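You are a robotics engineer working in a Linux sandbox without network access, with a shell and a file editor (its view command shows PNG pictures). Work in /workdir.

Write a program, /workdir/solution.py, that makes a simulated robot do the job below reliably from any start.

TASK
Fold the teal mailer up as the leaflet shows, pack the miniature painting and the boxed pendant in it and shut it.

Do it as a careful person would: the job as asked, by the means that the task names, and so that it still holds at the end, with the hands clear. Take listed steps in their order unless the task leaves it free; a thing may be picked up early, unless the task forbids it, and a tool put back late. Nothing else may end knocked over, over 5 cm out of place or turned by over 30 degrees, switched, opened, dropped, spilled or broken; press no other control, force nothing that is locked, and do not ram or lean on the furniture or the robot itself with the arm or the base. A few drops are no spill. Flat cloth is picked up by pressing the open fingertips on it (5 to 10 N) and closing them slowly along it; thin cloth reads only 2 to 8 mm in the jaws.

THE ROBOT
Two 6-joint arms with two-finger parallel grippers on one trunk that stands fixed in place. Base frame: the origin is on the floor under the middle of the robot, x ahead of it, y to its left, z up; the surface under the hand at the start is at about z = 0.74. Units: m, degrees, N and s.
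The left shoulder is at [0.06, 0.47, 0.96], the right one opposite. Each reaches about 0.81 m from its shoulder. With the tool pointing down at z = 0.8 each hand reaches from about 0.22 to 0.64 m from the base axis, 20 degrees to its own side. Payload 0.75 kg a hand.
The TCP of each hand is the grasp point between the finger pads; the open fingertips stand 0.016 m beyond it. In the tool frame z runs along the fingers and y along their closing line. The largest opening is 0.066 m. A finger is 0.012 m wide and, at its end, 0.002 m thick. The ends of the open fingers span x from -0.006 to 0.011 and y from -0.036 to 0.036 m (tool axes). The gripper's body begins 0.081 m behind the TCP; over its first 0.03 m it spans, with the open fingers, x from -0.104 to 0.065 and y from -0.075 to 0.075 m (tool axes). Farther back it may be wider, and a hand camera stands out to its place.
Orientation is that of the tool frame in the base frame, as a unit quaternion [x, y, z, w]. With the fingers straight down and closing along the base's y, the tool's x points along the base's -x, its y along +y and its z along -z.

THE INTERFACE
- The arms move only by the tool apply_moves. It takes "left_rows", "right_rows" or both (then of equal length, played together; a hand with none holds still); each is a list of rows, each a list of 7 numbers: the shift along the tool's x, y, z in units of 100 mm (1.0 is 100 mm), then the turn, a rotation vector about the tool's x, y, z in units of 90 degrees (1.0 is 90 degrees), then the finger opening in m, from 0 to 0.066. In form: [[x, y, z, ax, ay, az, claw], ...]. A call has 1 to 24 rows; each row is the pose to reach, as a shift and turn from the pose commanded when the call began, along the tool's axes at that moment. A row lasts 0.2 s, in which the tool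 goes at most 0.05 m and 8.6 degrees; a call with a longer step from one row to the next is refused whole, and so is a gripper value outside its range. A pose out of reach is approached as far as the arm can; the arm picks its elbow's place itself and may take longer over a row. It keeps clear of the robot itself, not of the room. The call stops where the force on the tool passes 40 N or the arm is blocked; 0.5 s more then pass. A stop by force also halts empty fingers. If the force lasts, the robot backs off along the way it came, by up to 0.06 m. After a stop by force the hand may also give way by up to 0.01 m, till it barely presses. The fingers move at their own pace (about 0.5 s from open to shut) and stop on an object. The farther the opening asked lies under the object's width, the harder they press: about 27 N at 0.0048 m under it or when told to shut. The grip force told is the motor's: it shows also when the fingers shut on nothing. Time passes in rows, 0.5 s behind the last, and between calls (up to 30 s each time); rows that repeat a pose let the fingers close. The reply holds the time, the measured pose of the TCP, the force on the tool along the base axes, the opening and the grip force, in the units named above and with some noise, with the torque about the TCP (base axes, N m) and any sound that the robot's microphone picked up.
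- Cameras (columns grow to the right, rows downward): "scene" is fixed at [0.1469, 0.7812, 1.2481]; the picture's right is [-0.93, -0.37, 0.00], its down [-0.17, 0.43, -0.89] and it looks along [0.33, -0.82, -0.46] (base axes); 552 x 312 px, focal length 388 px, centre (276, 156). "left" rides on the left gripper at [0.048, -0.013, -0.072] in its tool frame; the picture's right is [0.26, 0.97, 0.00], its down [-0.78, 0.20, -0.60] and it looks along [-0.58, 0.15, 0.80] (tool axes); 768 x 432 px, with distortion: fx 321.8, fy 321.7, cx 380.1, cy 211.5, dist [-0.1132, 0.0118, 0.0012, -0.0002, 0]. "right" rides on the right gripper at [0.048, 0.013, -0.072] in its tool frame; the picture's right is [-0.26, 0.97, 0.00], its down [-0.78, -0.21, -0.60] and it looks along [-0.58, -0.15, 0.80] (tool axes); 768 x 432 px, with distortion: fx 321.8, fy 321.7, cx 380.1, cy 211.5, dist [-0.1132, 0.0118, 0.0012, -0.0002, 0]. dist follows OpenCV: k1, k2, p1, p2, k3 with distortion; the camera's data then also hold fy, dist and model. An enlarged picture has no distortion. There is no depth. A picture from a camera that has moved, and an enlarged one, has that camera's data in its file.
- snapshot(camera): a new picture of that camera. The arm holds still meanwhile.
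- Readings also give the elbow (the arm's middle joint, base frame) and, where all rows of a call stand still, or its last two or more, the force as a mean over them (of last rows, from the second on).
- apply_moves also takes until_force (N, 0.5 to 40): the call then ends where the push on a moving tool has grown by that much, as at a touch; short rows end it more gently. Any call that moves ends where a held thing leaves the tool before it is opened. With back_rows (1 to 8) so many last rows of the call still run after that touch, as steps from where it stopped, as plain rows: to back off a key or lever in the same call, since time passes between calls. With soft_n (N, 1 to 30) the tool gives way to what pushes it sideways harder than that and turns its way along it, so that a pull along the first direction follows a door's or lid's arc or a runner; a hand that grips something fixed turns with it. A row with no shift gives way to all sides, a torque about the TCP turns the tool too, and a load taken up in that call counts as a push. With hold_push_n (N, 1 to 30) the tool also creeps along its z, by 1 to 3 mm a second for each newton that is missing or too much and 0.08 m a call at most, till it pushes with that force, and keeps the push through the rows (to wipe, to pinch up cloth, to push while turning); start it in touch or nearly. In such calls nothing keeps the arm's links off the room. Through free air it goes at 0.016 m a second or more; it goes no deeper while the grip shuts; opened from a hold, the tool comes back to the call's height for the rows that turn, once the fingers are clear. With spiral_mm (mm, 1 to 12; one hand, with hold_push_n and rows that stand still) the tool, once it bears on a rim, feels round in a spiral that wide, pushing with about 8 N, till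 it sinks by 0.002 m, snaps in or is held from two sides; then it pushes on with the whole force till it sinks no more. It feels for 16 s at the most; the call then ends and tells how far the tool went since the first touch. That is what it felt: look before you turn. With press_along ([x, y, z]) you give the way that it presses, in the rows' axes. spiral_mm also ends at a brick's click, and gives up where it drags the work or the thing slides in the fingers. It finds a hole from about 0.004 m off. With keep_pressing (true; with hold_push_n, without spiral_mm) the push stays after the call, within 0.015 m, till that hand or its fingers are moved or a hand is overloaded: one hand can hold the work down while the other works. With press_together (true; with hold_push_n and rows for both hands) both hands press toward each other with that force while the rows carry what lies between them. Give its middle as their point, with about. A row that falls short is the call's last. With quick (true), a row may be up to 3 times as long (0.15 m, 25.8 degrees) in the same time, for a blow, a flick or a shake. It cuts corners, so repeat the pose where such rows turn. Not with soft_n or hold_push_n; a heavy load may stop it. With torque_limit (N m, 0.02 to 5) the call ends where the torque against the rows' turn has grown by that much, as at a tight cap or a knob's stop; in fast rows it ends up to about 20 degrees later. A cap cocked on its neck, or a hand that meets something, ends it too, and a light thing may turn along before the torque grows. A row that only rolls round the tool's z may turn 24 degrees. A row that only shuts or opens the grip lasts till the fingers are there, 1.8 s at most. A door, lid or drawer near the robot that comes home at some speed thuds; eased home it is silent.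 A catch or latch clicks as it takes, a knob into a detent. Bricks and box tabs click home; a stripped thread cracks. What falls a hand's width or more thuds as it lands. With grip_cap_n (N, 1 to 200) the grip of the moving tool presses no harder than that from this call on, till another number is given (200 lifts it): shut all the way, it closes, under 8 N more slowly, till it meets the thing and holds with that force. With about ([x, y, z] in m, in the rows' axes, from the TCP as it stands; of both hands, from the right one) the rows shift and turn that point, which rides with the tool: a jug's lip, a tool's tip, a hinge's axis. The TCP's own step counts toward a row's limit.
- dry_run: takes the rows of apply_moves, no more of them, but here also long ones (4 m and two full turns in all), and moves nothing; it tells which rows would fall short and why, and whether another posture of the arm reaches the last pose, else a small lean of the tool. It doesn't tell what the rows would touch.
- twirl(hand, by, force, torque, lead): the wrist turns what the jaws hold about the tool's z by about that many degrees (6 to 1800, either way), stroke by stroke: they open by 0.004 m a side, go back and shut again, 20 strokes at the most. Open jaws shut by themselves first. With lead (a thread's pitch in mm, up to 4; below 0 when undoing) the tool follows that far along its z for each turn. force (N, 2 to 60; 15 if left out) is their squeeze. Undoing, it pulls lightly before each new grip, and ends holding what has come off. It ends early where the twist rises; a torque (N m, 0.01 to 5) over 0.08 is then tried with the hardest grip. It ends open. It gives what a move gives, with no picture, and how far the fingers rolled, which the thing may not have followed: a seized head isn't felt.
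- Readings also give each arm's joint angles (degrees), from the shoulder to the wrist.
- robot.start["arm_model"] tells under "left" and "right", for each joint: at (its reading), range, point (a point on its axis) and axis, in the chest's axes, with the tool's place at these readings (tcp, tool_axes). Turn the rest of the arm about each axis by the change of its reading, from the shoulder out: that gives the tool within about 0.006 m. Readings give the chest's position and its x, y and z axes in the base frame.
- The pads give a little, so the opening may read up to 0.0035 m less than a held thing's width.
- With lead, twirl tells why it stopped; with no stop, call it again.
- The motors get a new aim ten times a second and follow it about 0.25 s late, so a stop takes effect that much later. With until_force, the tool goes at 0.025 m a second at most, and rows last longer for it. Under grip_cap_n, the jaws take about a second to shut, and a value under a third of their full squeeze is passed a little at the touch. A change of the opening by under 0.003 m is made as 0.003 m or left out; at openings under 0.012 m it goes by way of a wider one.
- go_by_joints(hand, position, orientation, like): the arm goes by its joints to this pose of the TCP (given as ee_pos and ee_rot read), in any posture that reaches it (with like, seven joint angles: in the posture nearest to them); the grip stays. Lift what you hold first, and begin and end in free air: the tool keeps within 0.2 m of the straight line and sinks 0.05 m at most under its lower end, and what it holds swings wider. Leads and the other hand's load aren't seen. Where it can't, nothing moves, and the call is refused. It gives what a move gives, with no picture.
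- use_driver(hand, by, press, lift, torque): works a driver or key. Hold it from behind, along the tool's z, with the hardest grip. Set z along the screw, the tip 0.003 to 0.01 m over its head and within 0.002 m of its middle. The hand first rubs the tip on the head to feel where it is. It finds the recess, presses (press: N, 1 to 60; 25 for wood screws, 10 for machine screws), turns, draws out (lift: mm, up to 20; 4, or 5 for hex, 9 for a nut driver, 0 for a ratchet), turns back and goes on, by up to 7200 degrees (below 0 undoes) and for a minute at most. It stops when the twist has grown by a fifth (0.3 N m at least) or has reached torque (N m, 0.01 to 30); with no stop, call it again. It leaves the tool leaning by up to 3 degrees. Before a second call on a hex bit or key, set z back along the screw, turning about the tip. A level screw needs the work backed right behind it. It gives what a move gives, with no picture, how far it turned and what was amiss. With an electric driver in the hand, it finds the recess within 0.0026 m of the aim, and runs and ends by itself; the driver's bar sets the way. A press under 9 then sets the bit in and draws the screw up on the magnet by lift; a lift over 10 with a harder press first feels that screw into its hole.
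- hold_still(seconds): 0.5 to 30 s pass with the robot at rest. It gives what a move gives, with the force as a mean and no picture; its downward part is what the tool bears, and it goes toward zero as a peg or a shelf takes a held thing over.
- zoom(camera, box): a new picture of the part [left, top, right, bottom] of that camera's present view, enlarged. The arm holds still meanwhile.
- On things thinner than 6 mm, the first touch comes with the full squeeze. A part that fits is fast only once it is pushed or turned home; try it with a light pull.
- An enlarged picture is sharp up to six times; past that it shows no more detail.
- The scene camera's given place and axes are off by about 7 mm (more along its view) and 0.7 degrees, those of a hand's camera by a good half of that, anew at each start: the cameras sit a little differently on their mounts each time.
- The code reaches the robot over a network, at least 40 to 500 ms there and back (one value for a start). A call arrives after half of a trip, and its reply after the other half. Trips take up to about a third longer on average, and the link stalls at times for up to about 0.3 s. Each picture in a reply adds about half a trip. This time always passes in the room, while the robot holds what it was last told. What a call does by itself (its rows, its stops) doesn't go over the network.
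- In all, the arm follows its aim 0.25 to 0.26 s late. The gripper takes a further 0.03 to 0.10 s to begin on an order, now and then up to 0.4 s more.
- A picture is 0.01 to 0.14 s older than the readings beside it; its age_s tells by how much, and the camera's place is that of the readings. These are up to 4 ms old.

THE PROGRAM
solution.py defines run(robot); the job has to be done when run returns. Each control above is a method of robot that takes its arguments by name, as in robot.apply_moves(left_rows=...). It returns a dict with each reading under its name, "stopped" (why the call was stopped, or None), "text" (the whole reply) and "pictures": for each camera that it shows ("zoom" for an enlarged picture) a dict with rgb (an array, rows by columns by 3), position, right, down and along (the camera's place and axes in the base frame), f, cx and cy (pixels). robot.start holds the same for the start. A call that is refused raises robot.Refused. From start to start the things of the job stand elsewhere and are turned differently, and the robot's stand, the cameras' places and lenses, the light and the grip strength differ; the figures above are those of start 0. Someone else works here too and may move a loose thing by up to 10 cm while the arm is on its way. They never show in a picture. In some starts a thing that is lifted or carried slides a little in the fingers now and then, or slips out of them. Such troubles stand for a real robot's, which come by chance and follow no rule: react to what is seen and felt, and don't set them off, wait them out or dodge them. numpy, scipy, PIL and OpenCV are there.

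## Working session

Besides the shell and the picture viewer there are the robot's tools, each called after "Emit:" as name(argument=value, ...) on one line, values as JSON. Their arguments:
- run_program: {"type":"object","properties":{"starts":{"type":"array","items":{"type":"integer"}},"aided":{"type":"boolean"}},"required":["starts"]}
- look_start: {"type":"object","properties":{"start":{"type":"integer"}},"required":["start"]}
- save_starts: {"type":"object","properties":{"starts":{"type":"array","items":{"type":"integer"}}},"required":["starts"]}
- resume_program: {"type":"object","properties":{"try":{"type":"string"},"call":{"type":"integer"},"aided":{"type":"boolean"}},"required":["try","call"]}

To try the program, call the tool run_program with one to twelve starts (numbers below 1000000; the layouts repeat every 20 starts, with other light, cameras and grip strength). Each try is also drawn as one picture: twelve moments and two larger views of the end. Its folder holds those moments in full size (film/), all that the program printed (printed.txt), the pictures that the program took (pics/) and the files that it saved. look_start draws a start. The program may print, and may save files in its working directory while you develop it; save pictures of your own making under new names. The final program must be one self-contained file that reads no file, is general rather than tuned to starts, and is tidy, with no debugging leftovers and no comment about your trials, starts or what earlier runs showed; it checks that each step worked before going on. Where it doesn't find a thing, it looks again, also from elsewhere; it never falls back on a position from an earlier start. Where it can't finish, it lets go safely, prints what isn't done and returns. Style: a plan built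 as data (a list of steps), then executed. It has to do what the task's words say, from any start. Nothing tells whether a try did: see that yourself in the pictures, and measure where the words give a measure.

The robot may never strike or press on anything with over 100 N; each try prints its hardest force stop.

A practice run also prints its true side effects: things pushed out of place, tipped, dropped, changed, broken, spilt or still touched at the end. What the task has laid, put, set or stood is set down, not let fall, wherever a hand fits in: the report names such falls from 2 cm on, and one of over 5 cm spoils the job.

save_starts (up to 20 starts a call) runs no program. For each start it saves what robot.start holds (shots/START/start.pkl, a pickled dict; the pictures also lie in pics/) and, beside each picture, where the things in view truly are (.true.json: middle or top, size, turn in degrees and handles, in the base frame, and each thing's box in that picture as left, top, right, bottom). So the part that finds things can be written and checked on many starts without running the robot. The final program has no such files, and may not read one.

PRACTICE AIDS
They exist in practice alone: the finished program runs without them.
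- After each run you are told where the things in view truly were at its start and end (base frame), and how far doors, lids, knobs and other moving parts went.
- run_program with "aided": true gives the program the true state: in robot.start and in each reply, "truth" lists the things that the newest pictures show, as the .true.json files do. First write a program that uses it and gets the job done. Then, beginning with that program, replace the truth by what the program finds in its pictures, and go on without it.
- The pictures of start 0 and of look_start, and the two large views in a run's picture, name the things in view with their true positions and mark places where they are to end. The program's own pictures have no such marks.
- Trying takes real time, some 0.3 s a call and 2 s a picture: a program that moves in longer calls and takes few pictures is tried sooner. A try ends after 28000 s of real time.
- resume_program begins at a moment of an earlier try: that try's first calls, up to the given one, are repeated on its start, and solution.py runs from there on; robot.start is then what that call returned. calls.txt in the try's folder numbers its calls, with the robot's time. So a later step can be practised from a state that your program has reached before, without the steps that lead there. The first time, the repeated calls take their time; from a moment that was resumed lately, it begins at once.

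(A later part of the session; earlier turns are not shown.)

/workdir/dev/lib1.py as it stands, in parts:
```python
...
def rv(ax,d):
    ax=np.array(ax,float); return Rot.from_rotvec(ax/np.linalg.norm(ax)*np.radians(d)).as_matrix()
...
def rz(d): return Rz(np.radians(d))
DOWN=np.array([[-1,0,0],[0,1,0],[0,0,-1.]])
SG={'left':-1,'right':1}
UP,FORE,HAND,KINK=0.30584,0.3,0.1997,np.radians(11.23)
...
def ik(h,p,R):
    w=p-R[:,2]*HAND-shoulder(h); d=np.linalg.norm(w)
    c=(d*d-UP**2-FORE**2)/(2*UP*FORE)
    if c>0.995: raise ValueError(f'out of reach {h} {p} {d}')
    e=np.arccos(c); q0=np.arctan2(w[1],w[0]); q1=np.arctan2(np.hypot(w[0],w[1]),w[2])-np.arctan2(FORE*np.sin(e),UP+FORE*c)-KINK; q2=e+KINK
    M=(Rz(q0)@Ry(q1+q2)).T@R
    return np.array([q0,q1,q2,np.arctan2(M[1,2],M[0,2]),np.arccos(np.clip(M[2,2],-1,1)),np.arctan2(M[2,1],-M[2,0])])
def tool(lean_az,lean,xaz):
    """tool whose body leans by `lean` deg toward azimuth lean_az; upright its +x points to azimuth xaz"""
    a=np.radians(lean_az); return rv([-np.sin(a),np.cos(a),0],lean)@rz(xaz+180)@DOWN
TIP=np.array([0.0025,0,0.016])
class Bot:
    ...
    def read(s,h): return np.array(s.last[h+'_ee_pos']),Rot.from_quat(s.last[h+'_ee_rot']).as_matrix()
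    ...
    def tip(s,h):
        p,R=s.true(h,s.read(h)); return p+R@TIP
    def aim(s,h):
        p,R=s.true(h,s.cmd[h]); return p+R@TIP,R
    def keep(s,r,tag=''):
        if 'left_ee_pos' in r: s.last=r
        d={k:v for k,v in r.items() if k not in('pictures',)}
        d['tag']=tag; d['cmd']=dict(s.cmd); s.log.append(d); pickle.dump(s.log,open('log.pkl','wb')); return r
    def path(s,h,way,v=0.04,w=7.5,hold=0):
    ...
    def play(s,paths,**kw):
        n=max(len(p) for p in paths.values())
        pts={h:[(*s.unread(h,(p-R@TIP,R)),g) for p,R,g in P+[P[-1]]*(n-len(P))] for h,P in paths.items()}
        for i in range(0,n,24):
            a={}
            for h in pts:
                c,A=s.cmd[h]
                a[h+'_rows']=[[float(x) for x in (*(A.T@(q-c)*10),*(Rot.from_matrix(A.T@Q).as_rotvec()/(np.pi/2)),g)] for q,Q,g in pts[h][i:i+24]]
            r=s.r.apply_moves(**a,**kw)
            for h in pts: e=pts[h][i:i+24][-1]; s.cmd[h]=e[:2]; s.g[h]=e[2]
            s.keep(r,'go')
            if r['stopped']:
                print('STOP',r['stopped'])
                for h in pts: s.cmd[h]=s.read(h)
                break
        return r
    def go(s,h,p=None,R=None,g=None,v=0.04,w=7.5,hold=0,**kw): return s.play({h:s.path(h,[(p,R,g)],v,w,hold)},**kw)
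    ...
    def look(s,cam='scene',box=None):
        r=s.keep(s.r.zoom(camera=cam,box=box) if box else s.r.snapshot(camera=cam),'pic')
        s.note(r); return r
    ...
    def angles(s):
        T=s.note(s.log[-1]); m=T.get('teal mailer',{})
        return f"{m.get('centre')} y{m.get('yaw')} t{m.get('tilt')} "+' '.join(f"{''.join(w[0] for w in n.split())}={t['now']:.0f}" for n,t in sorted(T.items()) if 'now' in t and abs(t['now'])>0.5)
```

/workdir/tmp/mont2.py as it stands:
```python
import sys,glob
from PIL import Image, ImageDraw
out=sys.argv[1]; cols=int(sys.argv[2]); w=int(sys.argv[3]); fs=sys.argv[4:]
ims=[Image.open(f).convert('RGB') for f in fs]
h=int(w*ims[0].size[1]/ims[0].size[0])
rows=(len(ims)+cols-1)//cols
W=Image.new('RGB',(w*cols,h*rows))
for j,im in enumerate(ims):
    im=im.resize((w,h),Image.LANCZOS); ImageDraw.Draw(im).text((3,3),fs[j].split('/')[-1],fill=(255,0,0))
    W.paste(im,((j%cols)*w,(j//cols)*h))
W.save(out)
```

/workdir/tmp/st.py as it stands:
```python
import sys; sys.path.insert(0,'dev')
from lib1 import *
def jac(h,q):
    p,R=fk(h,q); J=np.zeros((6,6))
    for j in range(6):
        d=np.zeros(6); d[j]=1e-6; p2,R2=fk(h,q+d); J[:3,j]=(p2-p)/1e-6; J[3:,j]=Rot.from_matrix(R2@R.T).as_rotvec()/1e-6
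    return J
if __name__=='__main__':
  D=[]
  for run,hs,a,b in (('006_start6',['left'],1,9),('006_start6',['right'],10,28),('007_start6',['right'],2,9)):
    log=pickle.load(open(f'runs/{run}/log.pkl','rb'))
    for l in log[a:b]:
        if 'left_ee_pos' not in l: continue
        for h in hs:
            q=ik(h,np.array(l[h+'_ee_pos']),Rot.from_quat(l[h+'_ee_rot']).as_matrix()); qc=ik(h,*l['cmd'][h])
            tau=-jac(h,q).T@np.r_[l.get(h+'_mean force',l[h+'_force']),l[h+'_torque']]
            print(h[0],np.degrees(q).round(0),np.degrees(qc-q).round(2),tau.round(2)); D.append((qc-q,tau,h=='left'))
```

Emit:
run_program(starts=[6])

```text
start 6: the program ran to its end; ended at 65 s after 37 calls; force stops 3, the hardest at 40 N; side effects: none; picture: runs/008_start6/film.png
truly, at the start (base frame, m): teal mailer middle [0.35, -0.008, 0.741], turned -108.0 degrees; miniature painting middle [0.365, 0.304, 0.748], turned -84.0 degrees; teal mailer inside top [0.354, -0.009, 0.743], turned -108.0 degrees; boxed pendant middle [0.338, -0.267, 0.749], turned -91.0 degrees; teal mailer right wall top middle [0.303, -0.152, 0.741], turned to -0.0 degrees (shut 90.0, open 0.0); teal mailer right outer wall middle [0.314, -0.12, 0.741], turned to -0.0 degrees (shut 90.0, open 0.0); teal mailer right inner wall middle [0.293, -0.182, 0.741], turned to -0.0 degrees (shut 90.0, open 0.0); teal mailer right back ear middle [0.392, -0.135, 0.741], turned to 0.0 degrees (shut 90.0, open 0.0); teal mailer right front ear middle [0.241, -0.085, 0.741], turned to -0.0 degrees (shut 90.0, open 0.0); teal mailer right lid wing middle [0.472, -0.152, 0.741], turned to 0.0 degrees (shut 90.0, open 0.0); teal mailer back wall middle [0.428, -0.034, 0.741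], turned to -0.0 degrees (shut 90.0, open 0.0); teal mailer left front ear middle [0.308, 0.119, 0.741], turned to -0.0 degrees (shut 90.0, open 0.0); teal mailer front wall middle [0.274, 0.017, 0.741], turned to 0.0 degrees (shut 90.0, open 0.0); teal mailer left wall top middle [0.398, 0.135, 0.741], turned to -0.0 degrees (shut 90.0, open 0.0); teal mailer left inner wall middle [0.408, 0.165, 0.741], turned to -0.0 degrees (shut 90.0, open 0.0); teal mailer left outer wall middle [0.387, 0.104, 0.741], turned to -0.0 degrees (shut 90.0, open 0.0)
truly, at the end (base frame, m): teal mailer middle [0.35, -0.008, 0.741], turned -108.0 degrees; miniature painting middle [0.365, 0.304, 0.748], turned -84.0 degrees; teal mailer inside top [0.354, -0.009, 0.743], turned -108.0 degrees; boxed pendant middle [0.338, -0.267, 0.749], turned -91.0 degrees; teal mailer left inner wall middle [0.408, 0.165, 0.741], turned to -0.0 degrees (shut 90.0, open 0.0); teal mailer right lid wing middle [0.472, -0.152, 0.741], turned to 0.0 degrees (shut 90.0, open 0.0); teal mailer left wall top middle [0.398, 0.135, 0.741], turned to -0.0 degrees (shut 90.0, open 0.0); teal mailer right back ear middle [0.392, -0.135, 0.741], turned to 0.0 degrees (shut 90.0, open 0.0); teal mailer left back ear middle [0.46, 0.069, 0.741], turned to 0.0 degrees (shut 90.0, open 0.0); teal mailer left outer wall middle [0.387, 0.104, 0.741], turned to -0.0 degrees (shut 90.0, open 0.0); teal mailer left lid wing middle [0.534, 0.035, 0.741], turned to 0.0 degrees (shut 90.0, open 0.0); teal mailer right inner wall middle [0.293, -0.182, 0.741], turned to -0.0 degrees (shut 90.0, open 0.0); teal mailer right wall top middle [0.303, -0.152, 0.741], turned to -0.0 degrees (shut 90.0, open 0.0); teal mailer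 right outer wall middle [0.314, -0.12, 0.741], turned to -0.0 degrees (shut 90.0, open 0.0); teal mailer left front ear middle [0.308, 0.119, 0.741], turned to -0.0 degrees (shut 90.0, open 0.0); teal mailer lid middle [0.503, -0.058, 0.741], turned to -0.0 degrees (shut 90.0, open 0.0)
truly, parts that move: teal mailer right wall top turns from 90 (shut) to 0 (open) degrees: -0 at the start, -0 to -0 on the way, -0 at the end; teal mailer right outer wall turns from 90 (shut) to 0 (open) degrees: -0 at the start, -0 to -0 on the way, -0 at the end; teal mailer right inner wall turns from 90 (shut) to 0 (open) degrees: -0 at the start, -0 to -0 on the way, -0 at the end; teal mailer right back ear turns from 90 (shut) to 0 (open) degrees: 0 at the start, 0 to 0 on the way, 0 at the end; teal mailer right front ear turns from 90 (shut) to 0 (open) degrees: -0 at the start, -0 to -0 on the way, -0 at the end; teal mailer right lid wing turns from 90 (shut) to 0 (open) degrees: 0 at the start, 0 to 0 on the way, 0 at the end; teal mailer back wall turns from 90 (shut) to 0 (open) degrees: -0 at the start, -0 to -0 on the way, -0 at the end; teal mailer left front ear turns from 90 (shut) to 0 (open) degrees: -0 at the start, -0 to -0 on the way, -0 at the end
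STOP stopped in row 2 (left hand): the force on the tool passed its limit at 40 N (the readings are from after the stop); the commanded pose is now the measured one
STOP stopped in row 3 (right hand): the force on the tool passed its limit at 40 N (the readings are from after the stop); the commanded pose is now the measured one
STOP stopped in row 3 (right hand): the force on the tool passed its limit at 40 N (the readings are from after the stop); the commanded pose is now the measured one
```

```bash
cd /workdir; cat > tmp/st2.py <<'E'
import sys; sys.path.insert(0,'dev'); sys.path.insert(0,'tmp')
from st import *
from scipy.optimize import least_squares
log=pickle.load(open('runs/008_start6/log.pkl','rb'))
for h in SG:
    D=[]
    for i,l in enumerate(log):
        q=ik(h,np.array(l[h+'_ee_pos']),Rot.from_quat(l[h+'_ee_rot']).as_matrix()); qc=ik(h,*l['cmd'][h])
        qj=np.radians(np.array(l[h+'_joint angles'])[[0,1,3,4,5,6]])*[SG[h],1,1,SG[h],1,SG[h]]
        tau=-jac(h,q).T@np.r_[l.get(h+'_mean force',l[h+'_force']),l[h+'_torque']]
        if h=='left' and (i<9 or i>23): print(i,np.degrees(qj).round(0),np.degrees(qc-qj).round(2),tau.round(2),bool(l['stopped']))
        if l['stopped']: break
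        D.append((qj,qc-qj,tau,l['cmd'][h]))
    def model(x):
        out=[]
        for q,dq,tau,c in D:
            J=jac(h,q); R=c[1]
            off=np.linalg.solve(J,np.r_[x[12:15]/1000,x[15:18]/1000])
            g=np.array([0,np.sin(q[1]+KINK)*x[6]+np.sin(q[1]+q[2])*x[7],np.sin(q[1]+q[2])*x[8],0,0,0])
            w=-(J.T@np.array([0,0,-1,0,0,0]))
            out.append(np.degrees(dq+off)-tau*x[:6]-g-w*np.array([0,0,0,1,1,0])*x[9])
        return np.array(out)
    s=least_squares(lambda x:np.r_[model(x).ravel(),x[6:]*0.02],np.zeros(18),loss='soft_l1',f_scale=0.15)
    print(h,'kp',57.3/s.x[:6],s.x[6:],model(s.x).std(0)); print('tau',np.percentile([d[2] for d in D[:24]],[10,50,90],axis=0))
E
python3 tmp/st2.py
```

```text
0 [-34.  34.  91. -28.  55. -68.] [-0.08  0.25  0.5   0.24 -0.23 -0.55] [-0.02  1.36  1.13  0.14  0.05 -0.09] False
1 [-34.  34.  91. -24.  55. -71.] [-0.24 -0.36  0.57  0.5  -0.42 -0.49] [-0.45  0.89  1.64  0.21  0.66  0.05] False
2 [-35.  34.  91. -22.  55. -75.] [-0.32 -0.55  0.43  0.49  0.14 -0.62] [-0.63  0.37  2.11  0.13  1.42  0.  ] False
3 [-44.  27.  96.   2.  50. -67.] [-0.17 -1.1   0.34  0.65 -0.28 -0.39] [ 0.02 -0.17  3.01  0.    1.89  0.01] False
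4 [-46.  25.  99.   6.  48. -70.] [-0.12 -0.96  0.35  0.43 -0.18 -0.36] [ 0.13 -0.23  2.94 -0.01  1.81  0.03] False
5 [-43.  24. 100.   3.  46. -66.] [ 0.18 -1.1   0.19  0.06 -0.03  0.33] [ 0.18 -0.32  2.88 -0.03  1.76 -0.02] False
6 [-38.  23.  99.  -1.  44. -70.] [ 0.22 -0.01 -0.63 -0.09 -0.    0.01] [ 0.14 -0.75 -1.92 -0.07 -1.13 -0.06] False
7 [-38.  24.  99.  -4.  42. -69.] [ 0.41  0.41  0.04 -0.2  -0.47  0.28] [ 0.31  0.34 -1.13 -0.04 -1.01 -0.09] False
8 [-40.  24. 103.  -1.  39. -75.] [ 0.05 -0.99  0.3   0.53 -0.17 -0.4 ] [-0.12 -0.53  2.61  0.01  1.58  0.01] False
24 [-33.  36.  89. -11.  43. -24.] [-0.    0.3  -0.43  0.43 -0.09 -0.6 ] [ 0.03 -0.4  -2.97 -0.19 -1.82 -0.01] False
25 [-33.  42.  89. -13.  38. -22.] [-0.    0.23  0.1   0.12 -0.87 -0.01] [ 0.46  0.38 -1.52 -0.04 -1.24 -0.05] False
26 [-33.  42.  89. -13.  37. -22.] [-0.    0.94  0.02  0.11 -1.26 -0.12] [ 0.05  4.35 -1.21 -0.06 -2.16 -0.05] False
27 [-33.  42.  89. -13.  37. -22.] [-0.1   1.86  0.    0.1  -2.04  0.07] [-0.07  8.73 -2.31 -0.11 -4.1  -0.11] False
28 [-33.  42.  88. -14.  38. -21.] [ 0.4   2.45 -1.09  0.75 -1.16 -0.32] [0.29 0.68 1.78 0.22 0.81 0.02] True
left kp [ 409.1957  291.8841  363.2779  146.9374 -978.7111  -29.3853] [ 1.323  -0.4249 -1.0979  1.3865  0.     -0.      3.1401 -3.1761 -0.3554 -6.3355 -0.4791  0.174 ] [0.1833 0.6634 0.1801 0.2382 0.4432 0.3585]
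tau [[-0.5589 -0.7269 -2.4335 -0.2481 -1.5038 -0.0785]
 [-0.0646 -0.2928  1.3875  0.007   0.6157  0.0061]
 [ 0.6065  0.4639  2.9229  0.1975  1.8077  0.0499]]
right kp [7088.5628  301.8409  388.3565 -256.7021 -783.5274  109.1195] [ 0.4534  0.373  -1.6132  3.7433  0.      0.      5.9049  4.7964  1.7006 13.5785 -4.1364 -1.6487] [0.2122 0.5878 0.1633 0.2898 0.4195 0.4257]
tau [[-0.4137 -1.1852 -2.4414 -0.1427 -1.6378 -0.065 ]
 [ 0.112  -0.4884  1.1647 -0.037   0.9705  0.0116]
 [ 0.7602 -0.1873  2.3059  0.2062  1.845   0.0562]]
```

```bash
cd /workdir; cat > tmp/st3.py <<'E'
import sys; sys.path.insert(0,'dev'); sys.path.insert(0,'tmp')
from st import *
log=pickle.load(open('runs/008_start6/log.pkl','rb'))
for h in ['left']:
    st=pickle.load(open('shots/6/start.pkl','rb')); prev=ik(h,np.array(st[h+'_ee_pos']),Rot.from_quat(st[h+'_ee_rot']).as_matrix())
    for i,l in enumerate(log):
        p,R=np.array(l[h+'_ee_pos']),Rot.from_quat(l[h+'_ee_rot']).as_matrix()
        q=ik(h,p,R); qc=ik(h,*l['cmd'][h])
        tau=-jac(h,q).T@np.r_[l.get(h+'_mean force',l[h+'_force']),l[h+'_torque']]
        print(i,'mv',np.degrees(q-prev).round(1),'dq',np.degrees(qc-q).round(1),'tau',tau.round(1),'e',((p-l['cmd'][h][0])*1000).round(1),np.round(l[h+'_mean force']) if h+'_mean force' in l else ''); prev=q
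E
python3 tmp/st3.py | tr -s ' '
```

```text
0 mv [ 16.6 26.8 10.5 -27.3 -38. -17.7] dq [-0.1 0.2 0.5 0.1 -0.3 -0.4] tau [-0. 1.4 1.1 0.1 0. -0.1] e [ 2.5 -1.7 4.2] [ 2. -1. 3.]
1 mv [-0. -0. 0.3 3.3 -0.5 -3. ] dq [-0.2 -0.4 0.6 0.3 -0.4 -0.2] tau [-0.5 0.9 1.6 0.2 0.7 0. ] e [ 2. -0.8 -0.2] [ 4. -2. 1.]
2 mv [-1.3 0. 0.4 1.9 0. -4.3] dq [-0.3 -0.6 0.4 0.5 0.2 -0.6] tau [-0.6 0.4 2.1 0.1 1.4 0. ] e [ 2.4 -0.5 -2.8] [ 6. -3. -2.]
3 mv [-9.3 -7.3 4.3 24.5 -4.6 8.1] dq [-0.2 -1.1 0.4 0.6 -0.2 -0.3] tau [ 0. -0.2 3. 0. 1.9 0. ] e [-0.6 0.3 -7.2] [ 8. -8. -3.]
4 mv [-1.9 -2.3 3.3 3.7 -1.7 -2.5] dq [-0.1 -1. 0.3 0.4 -0.1 -0.3] tau [ 0.1 -0.2 2.9 -0. 1.8 0. ] e [-0.5 0.2 -6.6] [ 7. -8. -3.]
5 mv [ 2.9 -1.1 1.2 -2.7 -2.1 3.4] dq [ 0.1 -1.1 0.2 0. 0. 0.3] tau [ 0.2 -0.3 2.9 -0. 1.8 -0. ] e [-1.3 -0.4 -7.9] [ 8. -8. -3.]
6 mv [ 4.7 -0.1 -0.8 -4.2 -2. -3.8] dq [ 0.2 0. -0.7 -0.2 0.1 0.2] tau [ 0.1 -0.7 -1.9 -0.1 -1.1 -0.1] e [-4. 1.2 -3.4] [-4. 3. -0.]
7 mv [ 0.4 1. -0.2 -3.2 -1.9 0.7] dq [ 0.4 0.3 0. -0.2 -0.4 0.4] tau [ 0.3 0.3 -1.1 -0. -1. -0.1] e [-2.4 -1.8 2.5] [-4. 2. 2.]
8 mv [-1.9 -0.7 4.3 3. -3. -6.2] dq [ 0. -1. 0.3 0.5 -0.3 -0.3] tau [-0.1 -0.5 2.6 0. 1.6 0. ] e [-2. -0.4 -7.2] [ 8. -6. -3.]
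9 mv [ 14.9 9.7 -13.7 -28.8 13.2 85.9] dq [-0.1 0.4 -0.6 0.3 -0. -0.1] tau [ 0.7 -0.2 -2.5 -0.2 -1.5 0. ] e [-2.1 1.1 0.8] [-8. 4. 1.]
10 mv [ 1.3 0.9 -0.1 -3.7 0.2 5.3] dq [ 0.1 0.2 -0.1 0.4 -0.1 -0.1] tau [ 0.8 -0.3 -2.1 -0.3 -1.5 -0. ] e [-1.3 -1.4 1.4] [-6. 2. 1.]
11 mv [-0. -1.8 6.2 -3.2 -5.1 4.2] dq [-0.1 -1.2 0.3 0.2 -0.3 0.1] tau [-1. -0.6 2.7 0.2 1.8 -0.1] e [-1.8 0.8 -8.8] [10. -4. -4.]
12 mv [ 0.5 -17.7 26.7 1.2 -3.1 -56.4] dq [ 0.2 -0.8 0.4 0.3 -0.3 -0.8] tau [-0.6 -0.4 2.4 0.2 1.4 -0.1] e [-0.6 -2. -2.8] [ 8. -3. -4.]
13 mv [-1.4 -0. 0. 2.5 -1.7 -1.8] dq [-0.2 0.2 0. 0.7 -0. -0.7] tau [-0.3 0.2 0.6 0.1 0.1 0.1] e [ 0.9 -1. 1.8] [ 2. -0. 1.]
14 mv [1.2 0.1 0.2 0.1 2.9 2. ] dq [ 0.1 0. 0.6 0.4 -0.1 -0.2] tau [-0.2 0.5 1. 0.2 0.6 0.1] e [ 3.2 -3.2 2.6] [ 2. -1. 0.]
15 mv [-18.1 26.2 -56. 34.2 19.7 -4. ] dq [ 0. 0.2 -0.2 0.1 0.1 -0. ] tau [-0.2 -0.9 -3.1 0.1 -2.1 0.1] e [-0.8 -0.1 0.4] [-9. 8. 0.]
16 mv [ 3. 6.4 -8.3 -3.1 2.7 4.7] dq [-0.3 -0.3 0.1 0.1 -0.1 0.1] tau [ 0.1 -1.4 -3.6 -0.1 -2.5 -0. ] e [ 1.5 2. -2. ] [-11. 9. 0.]
17 mv [-0. -4.2 7.9 -0.8 -4.3 3.1] dq [ 0. -2. 1.1 0.1 -0.5 0.1] tau [-0.1 0.3 3.7 -0. 2.8 0. ] e [ -0.5 -0.2 -13.9] [ 12. -10. -2.]
18 mv [ 7.5 -37.2 70.2 -47.1 -31.4 6.8] dq [ 0. -0.8 0.4 0.8 -0.6 -1.1] tau [-0.3 -0.5 1.8 0.2 0.9 -0.1] e [-0.7 -2.4 -2.1] [ 6. -4. -4.]
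19 mv [ 0.9 1.3 -2.5 1.3 3.1 -1.7] dq [ 0.4 0.3 -0.5 0.2 0.4 0.1] tau [ 0.6 -0.4 -2.1 -0.3 -0.8 0. ] e [-2.4 -0.5 0.2] [-5. 2. 0.]
20 mv [-2.7 2. -2.7 4.3 0. -6.1] dq [-0. 0.4 -0.5 0.6 0.1 -0.5] tau [ 0.5 -0.3 -2.3 -0.3 -1.2 0. ] e [-1.7 0.3 1.2] [-5. 4. 2.]
21 mv [ 0.1 14. -27.7 37.1 0.3 37.9] dq [ 0.2 0.3 -0.2 0.4 -0.4 -0.1] tau [ 0.2 0.2 -1.6 -0. -1.1 0. ] e [-2.9 -1.4 1.3] [-5. 3. 2.]
22 mv [ 1.2 -1.1 2.5 -5.2 -0.2 5.4] dq [ 0.4 -0.9 0.2 -0.1 -0.1 0.3] tau [-0.1 -0.6 2.5 0.1 1.6 -0. ] e [-2.1 -2. -6.1] [ 8. -5. -4.]
23 mv [-2.2 -4.8 8.8 -0.3 -7. -0.9] dq [-0.1 -1.2 0.6 0.6 -0.5 -0.5] tau [-0.3 -0.7 2.1 0.1 1.1 0. ] e [ 0.2 -0.9 -6. ] [ 7. -4. -3.]
24 mv [ 1. 18.3 -26. 1.5 14.2 -32.9] dq [ 0. 0.3 -0.4 0.5 0. -0.6] tau [ 0. -0.4 -3. -0.2 -1.8 -0. ] e [-2.3 -0.3 0.8] 
25 mv [ 0. 5.8 -0. -1.5 -5.3 1.7] dq [ 0. 0.3 0. 0.2 -0.7 -0. ] tau [ 0.5 0.4 -1.5 -0. -1.2 -0. ] e [-1.7 -0.4 2.4] [-5. 3. 3.]
26 mv [ 0.1 0.4 -0.2 -0.3 -0.3 0.4] dq [-0. 0.9 0.1 0.2 -1.3 -0.1] tau [ 0. 4.3 -1.2 -0.1 -2.2 -0.1] e [-1. -0.5 7.6] [-9. 7. 14.]
27 mv [ 0.1 0. 0.1 -0.3 -0.3 0.3] dq [-0.1 1.9 -0.1 0.2 -1.9 0. ] tau [-0.1 8.7 -2.3 -0.1 -4.1 -0.1] e [-0.2 -0.5 15.4] [-19. 14. 28.]
28 mv [ 0. 0.4 -1. -0.3 0.3 0.4] dq [ 0.4 2.4 -1.2 0.8 -1.1 -0.2] tau [0.3 0.7 1.8 0.2 0.8 0. ] e [-5.2 -3.4 16.1] 
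29 mv [-0.3 -0.9 2.2 0.3 -3.3 -0.9] dq [-0.3 1.4 0.8 -0.1 -0.1 0.4] tau [-0.5 7.2 6.1 0.5 1.8 0.1] e [10.5 -3.3 16.1] [ 7. -4. 11.]
30 mv [ 0. -0.1 0.1 -0.3 0. 1. ] dq [ 1. 1.8 -0. 0. 0.5 0.9] tau [ 0.9 5.4 3.8 0.5 1. -0. ] e [ 1.9 -11.7 16.6] [ 2. -3. 9.]
31 mv [-0.1 1. -2.3 1.3 2.6 -2.1] dq [-0.5 2. -0.3 -0.3 -1.1 0.4] tau [-0.4 8.2 -2.8 -0.1 -3.9 0. ] e [ 4.3 2.8 16. ] [-20. 16. 26.]
32 mv [ 0.2 -0. -0. -0.9 0.2 2. ] dq [ 1. 1.7 0.4 -0. -1.3 0.7] tau [ 0.8 8.2 -0.4 0.2 -2.4 -0. ] e [ -2. -11. 16.4] [-15. 9. 22.]
33 mv [-0.3 -0.5 1.2 0.6 -2.2 -1.4] dq [-0.6 1.6 0.4 -0.3 -0.1 0.1] tau [-1.1 8.9 4.1 0.1 0.1 0. ] e [10.7 0.4 16.4] [ 0. 3. 19.]
34 mv [ 0.1 0. -0. -0.1 0. 0.5] dq [ 0.3 1.9 -0.2 -0.3 0.4 0.7] tau [ 0.2 7.4 2. 0.2 -0.7 -0. ] e [ 4.7 -5.3 16.3] [-5. 4. 17.]
35 mv [ 0.1 -0.1 -0.1 -0.1 0.6 0.1] dq [ 0.2 0.4 0.1 0.2 1.1 -0.1] tau [0.1 2.5 2.2 0.3 0.9 0.1] e [ 3.7 -4.2 4.6] [ 2. -2. 3.]
36 mv [ 0. -1.5 0.3 1.4 3. -1.1] dq [ 0.2 -1. -0.1 -0.2 0.8 -0.1] tau [-0.2 -0.9 2.3 0.1 1.9 -0. ] e [-1.7 0.3 -9.3] [ 8. -5. -6.]
```

```bash
cd /workdir
cat > dev/e6.py <<'E'
DQ6={'left':np.radians([1.27,0.25,-0.45,-2.35,1.64,1.58]),'right':np.radians([1.89,0.75,-0.62,-4.5,-0.49,0.68])}
C=np.array([0.354,-0.014,0.74]); YAW=-108.0
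def M(x,y,z): return C+rz(YAW)@np.array([x,y,z])/1000
def inv(p): return (rz(YAW).T@(p-C)*1000).round(1)
def T(a,l,x): return tool(a+YAW,l,x+YAW)
def run(robot):
    b=Bot(robot,DQ6)
    def rep(h,tag=''): print(tag,h[0],'aim',inv(b.aim(h)[0]-o),'tip',inv(b.tip(h)-o),'F',(rz(YAW).T@b.last.get(h+'_mean force',b.last[h+'_force'])).round(1),b.angles())
    R=rz(YAW)@rv([1,0,0],10)@rv([0,1,0],0)@rz(180)@DOWN
    o=-R[:,1]*0.033*np.sign(-R[2,1]); print(o)
    b.go('right',M(140,-115,90)+o,R,g=0.066)
    b.go('right',M(110,-115,30)+o,R,g=0.066)
    for z in (6,-3):
        b.go('right',M(100,-115,z)+o,hold=3); rep('right')
    b.look('right')
    ax=list(map(float,R.T@rz(YAW)@[0,1,0]))
    r=b.go('right',M(100,-115,-1)+o,hold=8,hold_push_n=4,press_along=ax); rep('right'); print(r['text'][:300])
    b.look('right')
    for z in (6,14,22,30):
        r=b.go('right',M(100,-115,z)+o,v=0.002,hold=2,hold_push_n=4,press_along=ax); b.look('right'); rep('right'); print(r['text'][:200].split('clock')[0])
    b.look('scene',[170,120,400,250])
E
cat dev/lib1.py dev/e6.py > solution.py
```

```text
(no output)
```

Emit:
resume_program(try="runs/006_start6", call=10, aided=true)

```text
start 6: the program ran to its end; ended at 31 s after 16 calls; force stops 0; side effects: mailer is still touched; picture: runs/009_start6/film.png
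truly, at the start (base frame, m): teal mailer middle [0.35, -0.008, 0.741], turned -108.0 degrees; miniature painting middle [0.365, 0.304, 0.748], turned -84.0 degrees; teal mailer inside top [0.354, -0.009, 0.743], turned -108.0 degrees; boxed pendant middle [0.338, -0.267, 0.749], turned -91.0 degrees; teal mailer right wall top middle [0.303, -0.152, 0.741], turned to -0.0 degrees (shut 90.0, open 0.0); teal mailer right outer wall middle [0.314, -0.12, 0.741], turned to -0.0 degrees (shut 90.0, open 0.0); teal mailer right inner wall middle [0.293, -0.182, 0.741], turned to -0.0 degrees (shut 90.0, open 0.0); teal mailer right back ear middle [0.392, -0.135, 0.741], turned to 0.0 degrees (shut 90.0, open 0.0); teal mailer right front ear middle [0.241, -0.085, 0.741], turned to -0.0 degrees (shut 90.0, open 0.0); teal mailer right lid wing middle [0.472, -0.152, 0.741], turned to 0.0 degrees (shut 90.0, open 0.0); teal mailer back wall middle [0.428, -0.034, 0.741], turned to -0.0 degrees (shut 90.0, open 0.0); teal mailer left front ear middle [0.308, 0.119, 0.741], turned to -0.0 degrees (shut 90.0, open 0.0); teal mailer front wall middle [0.274, 0.017, 0.741], turned to 0.0 degrees (shut 90.0, open 0.0); teal mailer left wall top middle [0.398, 0.135, 0.741], turned to -0.0 degrees (shut 90.0, open 0.0); teal mailer left inner wall middle [0.408, 0.165, 0.741], turned to -0.0 degrees (shut 90.0, open 0.0); teal mailer left outer wall middle [0.387, 0.104, 0.741], turned to -0.0 degrees (shut 90.0, open 0.0)
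truly, at the end (base frame, m): teal mailer middle [0.354, -0.015, 0.741], turned -108.0 degrees; miniature painting middle [0.365, 0.304, 0.748], turned -84.0 degrees; teal mailer inside top [0.358, -0.016, 0.743], turned -108.0 degrees; boxed pendant middle [0.338, -0.267, 0.749], turned -91.0 degrees; teal mailer back wall middle [0.432, -0.04, 0.741], turned to 0.0 degrees (shut 90.0, open 0.0); teal mailer left outer wall middle [0.391, 0.097, 0.742], turned to 0.1 degrees (shut 90.0, open 0.0); teal mailer right outer wall middle [0.318, -0.127, 0.742], turned to 0.0 degrees (shut 90.0, open 0.0); teal mailer right wall top middle [0.308, -0.158, 0.742], turned to -0.0 degrees (shut 90.0, open 0.0); teal mailer left back ear middle [0.463, 0.063, 0.742], turned to 0.0 degrees (shut 90.0, open 0.0); teal mailer front wall middle [0.278, 0.01, 0.742], turned to 0.1 degrees (shut 90.0, open 0.0); teal mailer right inner wall middle [0.298, -0.189, 0.742], turned to -0.0 degrees (shut 90.0, open 0.0); teal mailer right back ear middle [0.397, -0.142, 0.742], turned to 0.0 degrees (shut 90.0, open 0.0); teal mailer left wall top middle [0.401, 0.128, 0.742], turned to -0.0 degrees (shut 90.0, open 0.0); teal mailer left front ear middle [0.312, 0.112, 0.742], turned to 0.0 degrees (shut 90.0, open 0.0); teal mailer right front ear middle [0.245, -0.092, 0.742], turned to -0.0 degrees (shut 90.0, open 0.0); teal mailer left inner wall middle [0.411, 0.159, 0.742], turned to -0.0 degrees (shut 90.0, open 0.0)
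truly, parts that move: teal mailer right wall top turns from 90 (shut) to 0 (open) degrees: -0 at the start, -0 to -0 on the way, -0 at the end; teal mailer right outer wall turns from 90 (shut) to 0 (open) degrees: -0 at the start, -0 to -0 on the way, 0 at the end; teal mailer right inner wall turns from 90 (shut) to 0 (open) degrees: -0 at the start, -0 to -0 on the way, -0 at the end; teal mailer right back ear turns from 90 (shut) to 0 (open) degrees: 0 at the start, 0 to 0 on the way, 0 at the end; teal mailer right front ear turns from 90 (shut) to 0 (open) degrees: -0 at the start, -0 to -0 on the way, -0 at the end; teal mailer right lid wing turns from 90 (shut) to 0 (open) degrees: 0 at the start, 0 to 0 on the way, 0 at the end; teal mailer back wall turns from 90 (shut) to 0 (open) degrees: -0 at the start, -0 to -0 on the way, 0 at the end; teal mailer left front ear turns from 90 (shut) to 0 (open) degrees: -0 at the start, -0 to -0 on the way, 0 at the end
[ 0.0309 -0.01    0.0057]
 r aim [ 100. -115.    6.] tip [ 119.  -113.8   47.8] F [4.2 1.2 3.7] [0.354, -0.014, 0.741] y-108.0 t0 
 r aim [ 100. -115.   -3.] tip [ 118.7 -113.7   47.5] F [5.7 0.4 4.4] [0.354, -0.014, 0.741] y-108.0 t0 
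 r aim [ 100. -115.   -1.] tip [121.1 -89.6  45.9] F [ 5.2 -0.8  2.1] [0.354, -0.014, 0.741] y-108.0 t0 
clock: 22.2
left_ee_pos: [0.3741, 0.0156, 0.7528]
left_ee_rot: [0.159, 0.955, -0.242, -0.068]
left_force: [-6.0, 8.0, 18.8]
left_mean force: [-5.93, 8.36, 18.46]
left_torque: [0.06, 0.27, -0.15]
left_finger_gap: 0.0
left_grasp_force: 24.8
left_joint angles: [45.8, 50.4, 0.0, 76.0, 37.2, 49.0, 3.2]
l
 r aim [ 100. -115.    6.] tip [123.  -72.3  47.7] F [ 3.3 -0.6 -2.3] [0.354, -0.015, 0.741] y-108.0 t0 

 r aim [ 100. -115.   14.] tip [125.  -52.   51.9] F [ 1.2 -0.5 -4. ] [0.354, -0.015, 0.741] y-108.0 t0 

 r aim [ 100. -115.   22.] tip [127.6 -33.9  55.9] F [-0.5 -0.2 -5.3] [0.354, -0.015, 0.741] y-108.0 t0 

 r aim [ 100. -115.   30.] tip [129.  -13.5  63.2] F [-0.3 -0.4 -5.2] [0.354, -0.015, 0.741] y-108.0 t0
```

```bash
cd /workdir; python3 - <<'E'
import pickle
log=pickle.load(open('runs/009_start6/log.pkl','rb'))
for l in log[:8]:
    print(l['tag'],[x for x in l['text'].split('\n') if not x.startswith(('left_','right_','chest','clock'))], l.get('right_joint angles'), [k for k in l if not k.startswith(('left_','right_','chest','clock'))])
E
python3 tmp/mont2.py tmp/a.png 2 640 runs/009_start6/film/04* $(ls runs/009_start6/pics/*zoom.png | tail -1)
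```

```text
go ["right joints allow a turn about the tool's z of: [170.0, -180.0]"] [67.5, 16.0, 0.0, 110.4, -8.2, 53.8, 4.5] ['stopped', 'text', "right joints allow a turn about the tool's z of", 'truth', 'tag', 'cmd']
go ["right hand out of reach, approached as far as the arm can: row 2 (row 2: the arm would meet the robot's body; short by 0.017 m and 0.0 degrees)", "right joints allow a turn about the tool's z of: [170.0, -180.0]"] [67.4, 24.8, 0.0, 106.5, -9.0, 49.5, 5.5] ['stopped', 'text', 'right hand out of reach, approached as far as the arm can', "right joints allow a turn about the tool's z of", 'truth', 'tag', 'cmd']
go ["right hand out of reach, approached as far as the arm can: row 1 (row 1: the arm would meet the robot's body; short by 0.025 m and 0.0 degrees)", "right joints allow a turn about the tool's z of: [170.0, -30.0]"] [67.4, 25.0, 0.0, 106.4, -9.1, 49.4, 5.5] ['stopped', 'text', 'right hand out of reach, approached as far as the arm can', "right joints allow a turn about the tool's z of", 'truth', 'tag', 'cmd']
go ["right hand out of reach, approached as far as the arm can: row 1 (row 1: the arm would meet the robot's body; short by 0.008 m and 0.0 degrees)", "right joints allow a turn about the tool's z of: [170.0, -30.0]"] [67.4, 25.1, 0.0, 106.3, -9.1, 49.3, 5.5] ['stopped', 'text', 'right hand out of reach, approached as far as the arm can', "right joints allow a turn about the tool's z of", 'truth', 'tag', 'cmd']
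pic ['taken'] None ['stopped', 'text', 'taken', 'truth', 'tag', 'cmd']
go ["right joints allow a turn about the tool's z of: [170.0, -170.0]"] [64.0, 25.3, 0.0, 106.1, -9.1, 49.1, 2.1] ['stopped', 'text', "right joints allow a turn about the tool's z of", 'truth', 'tag', 'cmd']
pic ['taken'] None ['stopped', 'text', 'taken', 'truth', 'tag', 'cmd']
go ["right joints allow a turn about the tool's z of: [170.0, -170.0]"] [61.6, 25.4, 0.0, 105.6, -9.0, 49.5, -0.6] ['stopped', 'text', "right joints allow a turn about the tool's z of", 'truth', 'tag', 'cmd']
```

View /workdir/tmp/a.png

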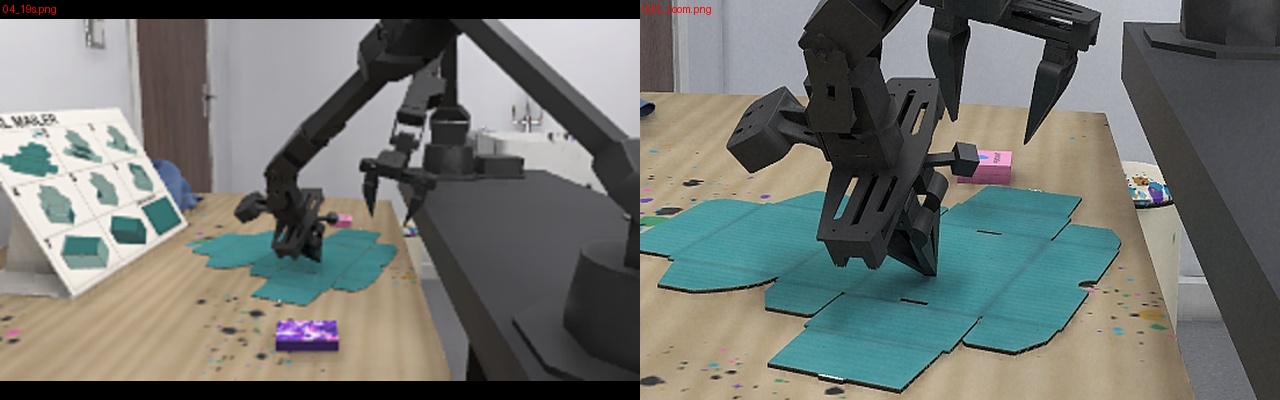

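```bash
cd /workdir; python3 - <<'E'
s=open('dev/lib1.py').read()
s=s.replace("""            if r['stopped']:
                print('STOP',r['stopped'])
                for h in pts: s.cmd[h]=s.read(h)
                break
""","""            extra=[x for x in r['text'].split('\\n') if not x.startswith(('left_','right_','chest','clock')) and 'joints allow' not in x]
            if extra: print('NOTE',extra)
            if r['stopped'] or 'out of reach' in r['text']:
                for h in pts: s.cmd[h]=s.read(h)
                break
""")
open('dev/lib1.py','w').write(s)
E
cat > dev/e6.py <<'E'
DQ6={'left':np.radians([1.27,0.25,-0.45,-2.35,1.64,1.58]),'right':np.radians([1.89,0.75,-0.62,-4.5,-0.49,0.68])}
C=np.array([0.354,-0.014,0.74]); YAW=-108.0
def M(x,y,z): return C+rz(YAW)@np.array([x,y,z])/1000
def inv(p): return (rz(YAW).T@(p-C)*1000).round(1)
def T(a,l,x): return tool(a+YAW,l,x+YAW)
def run(robot):
    b=Bot(robot,DQ6)
    def rep(h,tag=''): print(tag,h[0],'tip',inv(b.tip(h)-o),'F',(rz(YAW).T@b.last.get(h+'_mean force',b.last[h+'_force'])).round(1),b.angles())
    R=T(0,12,-90)
    o=-R[:,1]*0.033*np.sign(-R[2,1])
    b.go('right',M(217,25,40)+o,R,g=0.066)
    for z in (6,-3):
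        b.go('right',M(217,25,z)+o,hold=3); rep('right')
    ax=list(map(float,R.T@rz(YAW)@[-1,0,0]))
    r=b.go('right',M(217,25,-2)+o,hold=8,hold_push_n=4,press_along=ax); rep('right')
    b.look('right')
    for z in (6,14,22,30):
        r=b.go('right',M(217,25,z)+o,v=0.002,hold=0,hold_push_n=4,press_along=ax); b.look('right'); rep('right')
    b.look('scene',[170,120,400,250])
E
cat dev/lib1.py dev/e6.py > solution.py
```

```text
(no output)
```

Emit:
resume_program(try="runs/006_start6", call=10, aided=true)

```text
start 6: the program ran to its end; ended at 28 s after 14 calls; force stops 0; side effects: mailer is still touched; mailer right inner is still touched; picture: runs/010_start6/film.png
truly, at the start (base frame, m): teal mailer middle [0.35, -0.008, 0.741], turned -108.0 degrees; miniature painting middle [0.365, 0.304, 0.748], turned -84.0 degrees; teal mailer inside top [0.354, -0.009, 0.743], turned -108.0 degrees; boxed pendant middle [0.338, -0.267, 0.749], turned -91.0 degrees; teal mailer right wall top middle [0.303, -0.152, 0.741], turned to -0.0 degrees (shut 90.0, open 0.0); teal mailer right outer wall middle [0.314, -0.12, 0.741], turned to -0.0 degrees (shut 90.0, open 0.0); teal mailer right inner wall middle [0.293, -0.182, 0.741], turned to -0.0 degrees (shut 90.0, open 0.0); teal mailer right back ear middle [0.392, -0.135, 0.741], turned to 0.0 degrees (shut 90.0, open 0.0); teal mailer right front ear middle [0.241, -0.085, 0.741], turned to -0.0 degrees (shut 90.0, open 0.0); teal mailer right lid wing middle [0.472, -0.152, 0.741], turned to 0.0 degrees (shut 90.0, open 0.0); teal mailer back wall middle [0.428, -0.034, 0.741], turned to -0.0 degrees (shut 90.0, open 0.0); teal mailer left front ear middle [0.308, 0.119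, 0.741], turned to -0.0 degrees (shut 90.0, open 0.0); teal mailer front wall middle [0.274, 0.017, 0.741], turned to 0.0 degrees (shut 90.0, open 0.0); teal mailer left wall top middle [0.398, 0.135, 0.741], turned to -0.0 degrees (shut 90.0, open 0.0); teal mailer left inner wall middle [0.408, 0.165, 0.741], turned to -0.0 degrees (shut 90.0, open 0.0); teal mailer left outer wall middle [0.387, 0.104, 0.741], turned to -0.0 degrees (shut 90.0, open 0.0)
truly, at the end (base frame, m): teal mailer middle [0.355, -0.014, 0.741], turned -108.0 degrees; miniature painting middle [0.365, 0.304, 0.748], turned -84.0 degrees; teal mailer inside top [0.359, -0.016, 0.743], turned -108.0 degrees; boxed pendant middle [0.338, -0.267, 0.749], turned -91.0 degrees; teal mailer right inner wall middle [0.299, -0.187, 0.752], turned to 9.9 degrees (shut 90.0, open 0.0); teal mailer right wall top middle [0.308, -0.158, 0.742], turned to 9.2 degrees (shut 90.0, open 0.0); teal mailer right outer wall middle [0.318, -0.127, 0.741], turned to -0.0 degrees (shut 90.0, open 0.0); teal mailer back wall middle [0.432, -0.039, 0.741], turned to 0.0 degrees (shut 90.0, open 0.0); teal mailer left outer wall middle [0.391, 0.098, 0.742], turned to 0.1 degrees (shut 90.0, open 0.0); teal mailer right back ear middle [0.397, -0.141, 0.742], turned to 0.0 degrees (shut 90.0, open 0.0); teal mailer left back ear middle [0.463, 0.063, 0.742], turned to 0.0 degrees (shut 90.0, open 0.0); teal mailer front wall middle [0.278, 0.01, 0.742], turned to 0.1 degrees (shut 90.0, open 0.0); teal mailer left wall top middle [0.401, 0.129, 0.742], turned to -0.0 degrees (shut 90.0, open 0.0); teal mailer left front ear middle [0.312, 0.112, 0.742], turned to 0.0 degrees (shut 90.0, open 0.0); teal mailer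 right front ear middle [0.246, -0.092, 0.742], turned to -0.0 degrees (shut 90.0, open 0.0); teal mailer left inner wall middle [0.411, 0.16, 0.742], turned to -0.0 degrees (shut 90.0, open 0.0)
truly, parts that move: teal mailer right wall top turns from 90 (shut) to 0 (open) degrees: -0 at the start, -0 to 9.2 on the way, 9.2 at the end; teal mailer right outer wall turns from 90 (shut) to 0 (open) degrees: -0 at the start, -0 to 1.8 on the way, -0 at the end; teal mailer right inner wall turns from 90 (shut) to 0 (open) degrees: -0 at the start, -0 to 9.9 on the way, 9.9 at the end; teal mailer right back ear turns from 90 (shut) to 0 (open) degrees: 0 at the start, 0 to 0 on the way, 0 at the end; teal mailer right front ear turns from 90 (shut) to 0 (open) degrees: -0 at the start, -0 to -0 on the way, -0 at the end; teal mailer right lid wing turns from 90 (shut) to 0 (open) degrees: 0 at the start, 0 to 0 on the way, 0 at the end; teal mailer back wall turns from 90 (shut) to 0 (open) degrees: -0 at the start, -0 to -0 on the way, 0 at the end; teal mailer left front ear turns from 90 (shut) to 0 (open) degrees: -0 at the start, -0 to -0 on the way, 0 at the end
 r tip [214.3  23.   11.2] F [-0.9  0.4  3.3] [0.354, -0.014, 0.741] y-108.0 t0 
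 r tip [214.6  23.    2.7] F [ 1.3 -1.   4.9] [0.354, -0.014, 0.741] y-108.0 t0 
 r tip [209.8  24.8  -0.6] F [ 8.1 -3.2  3.6] [0.354, -0.014, 0.741] y-108.0 t0 
 r tip [209.8  24.5   0.7] F [ 5.2  0.6 -4.1] [0.354, -0.014, 0.741] y-108.0 t0 row=1
 r tip [209.8  24.8   3.7] F [ 7.7 -0.4 -5.9] [0.354, -0.014, 0.741] y-108.0 t0 row=2 rwt=1
 r tip [208.5  25.3   9.1] F [ 9.1 -0.4 -6.4] [0.354, -0.014, 0.741] y-108.0 t0 riw=5 rwt=5
 r tip [206.4  26.1  18. ] F [ 9.7 -0.8 -5.3] [0.355, -0.014, 0.741] y-108.0 t0 riw=10 rwt=9
```

```bash
cd /workdir
cat > dev/e7.py <<'E'
DQ6={'left':np.radians([1.27,0.25,-0.45,-2.35,1.64,1.58]),'right':np.radians([1.89,0.75,-0.62,-4.5,-0.49,0.68])}
C=np.array([0.355,-0.014,0.74]); YAW=-108.0
def M(x,y,z): return C+rz(YAW)@np.array([x,y,z])/1000
def inv(p): return (rz(YAW).T@(p-C)*1000).round(1)
def T(a,l,x): return tool(a+YAW,l,x+YAW)
def run(robot):
    b=Bot(robot,DQ6)
    def rep(h,tag=''): print(tag,h[0],b.last['clock'],'tip',inv(b.tip(h)-o),'F',(rz(YAW).T@b.last.get(h+'_mean force',b.last[h+'_force'])).round(1),b.angles())
    R=T(0,12,-90)
    o=-R[:,1]*0.033*np.sign(-R[2,1])
    def arc(a,r): return M(151+r*np.cos(np.radians(a)),25,3+r*np.sin(np.radians(a)))+o
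    b.go('right',arc(30,57),R,v=0.004); rep('right')
    b.go('right',arc(40,52),R,v=0.004); rep('right')
    b.go('right',arc(50,45),R,v=0.004); rep('right')
    b.look('right')
    for x in (165,150,135,120,105):
        b.go('right',M(x,25,40)+o,v=0.01,hold=2); rep('right','push')
        b.go('right',M(215,25,25)+o,v=0.02,hold=2); rep('right','rel ')
        b.keep(robot.hold_still(seconds=3)); rep('right','wait')
    b.look('scene',[170,120,400,250])
E
cat dev/lib1.py dev/e7.py > solution.py
```

```text
(no output)
```

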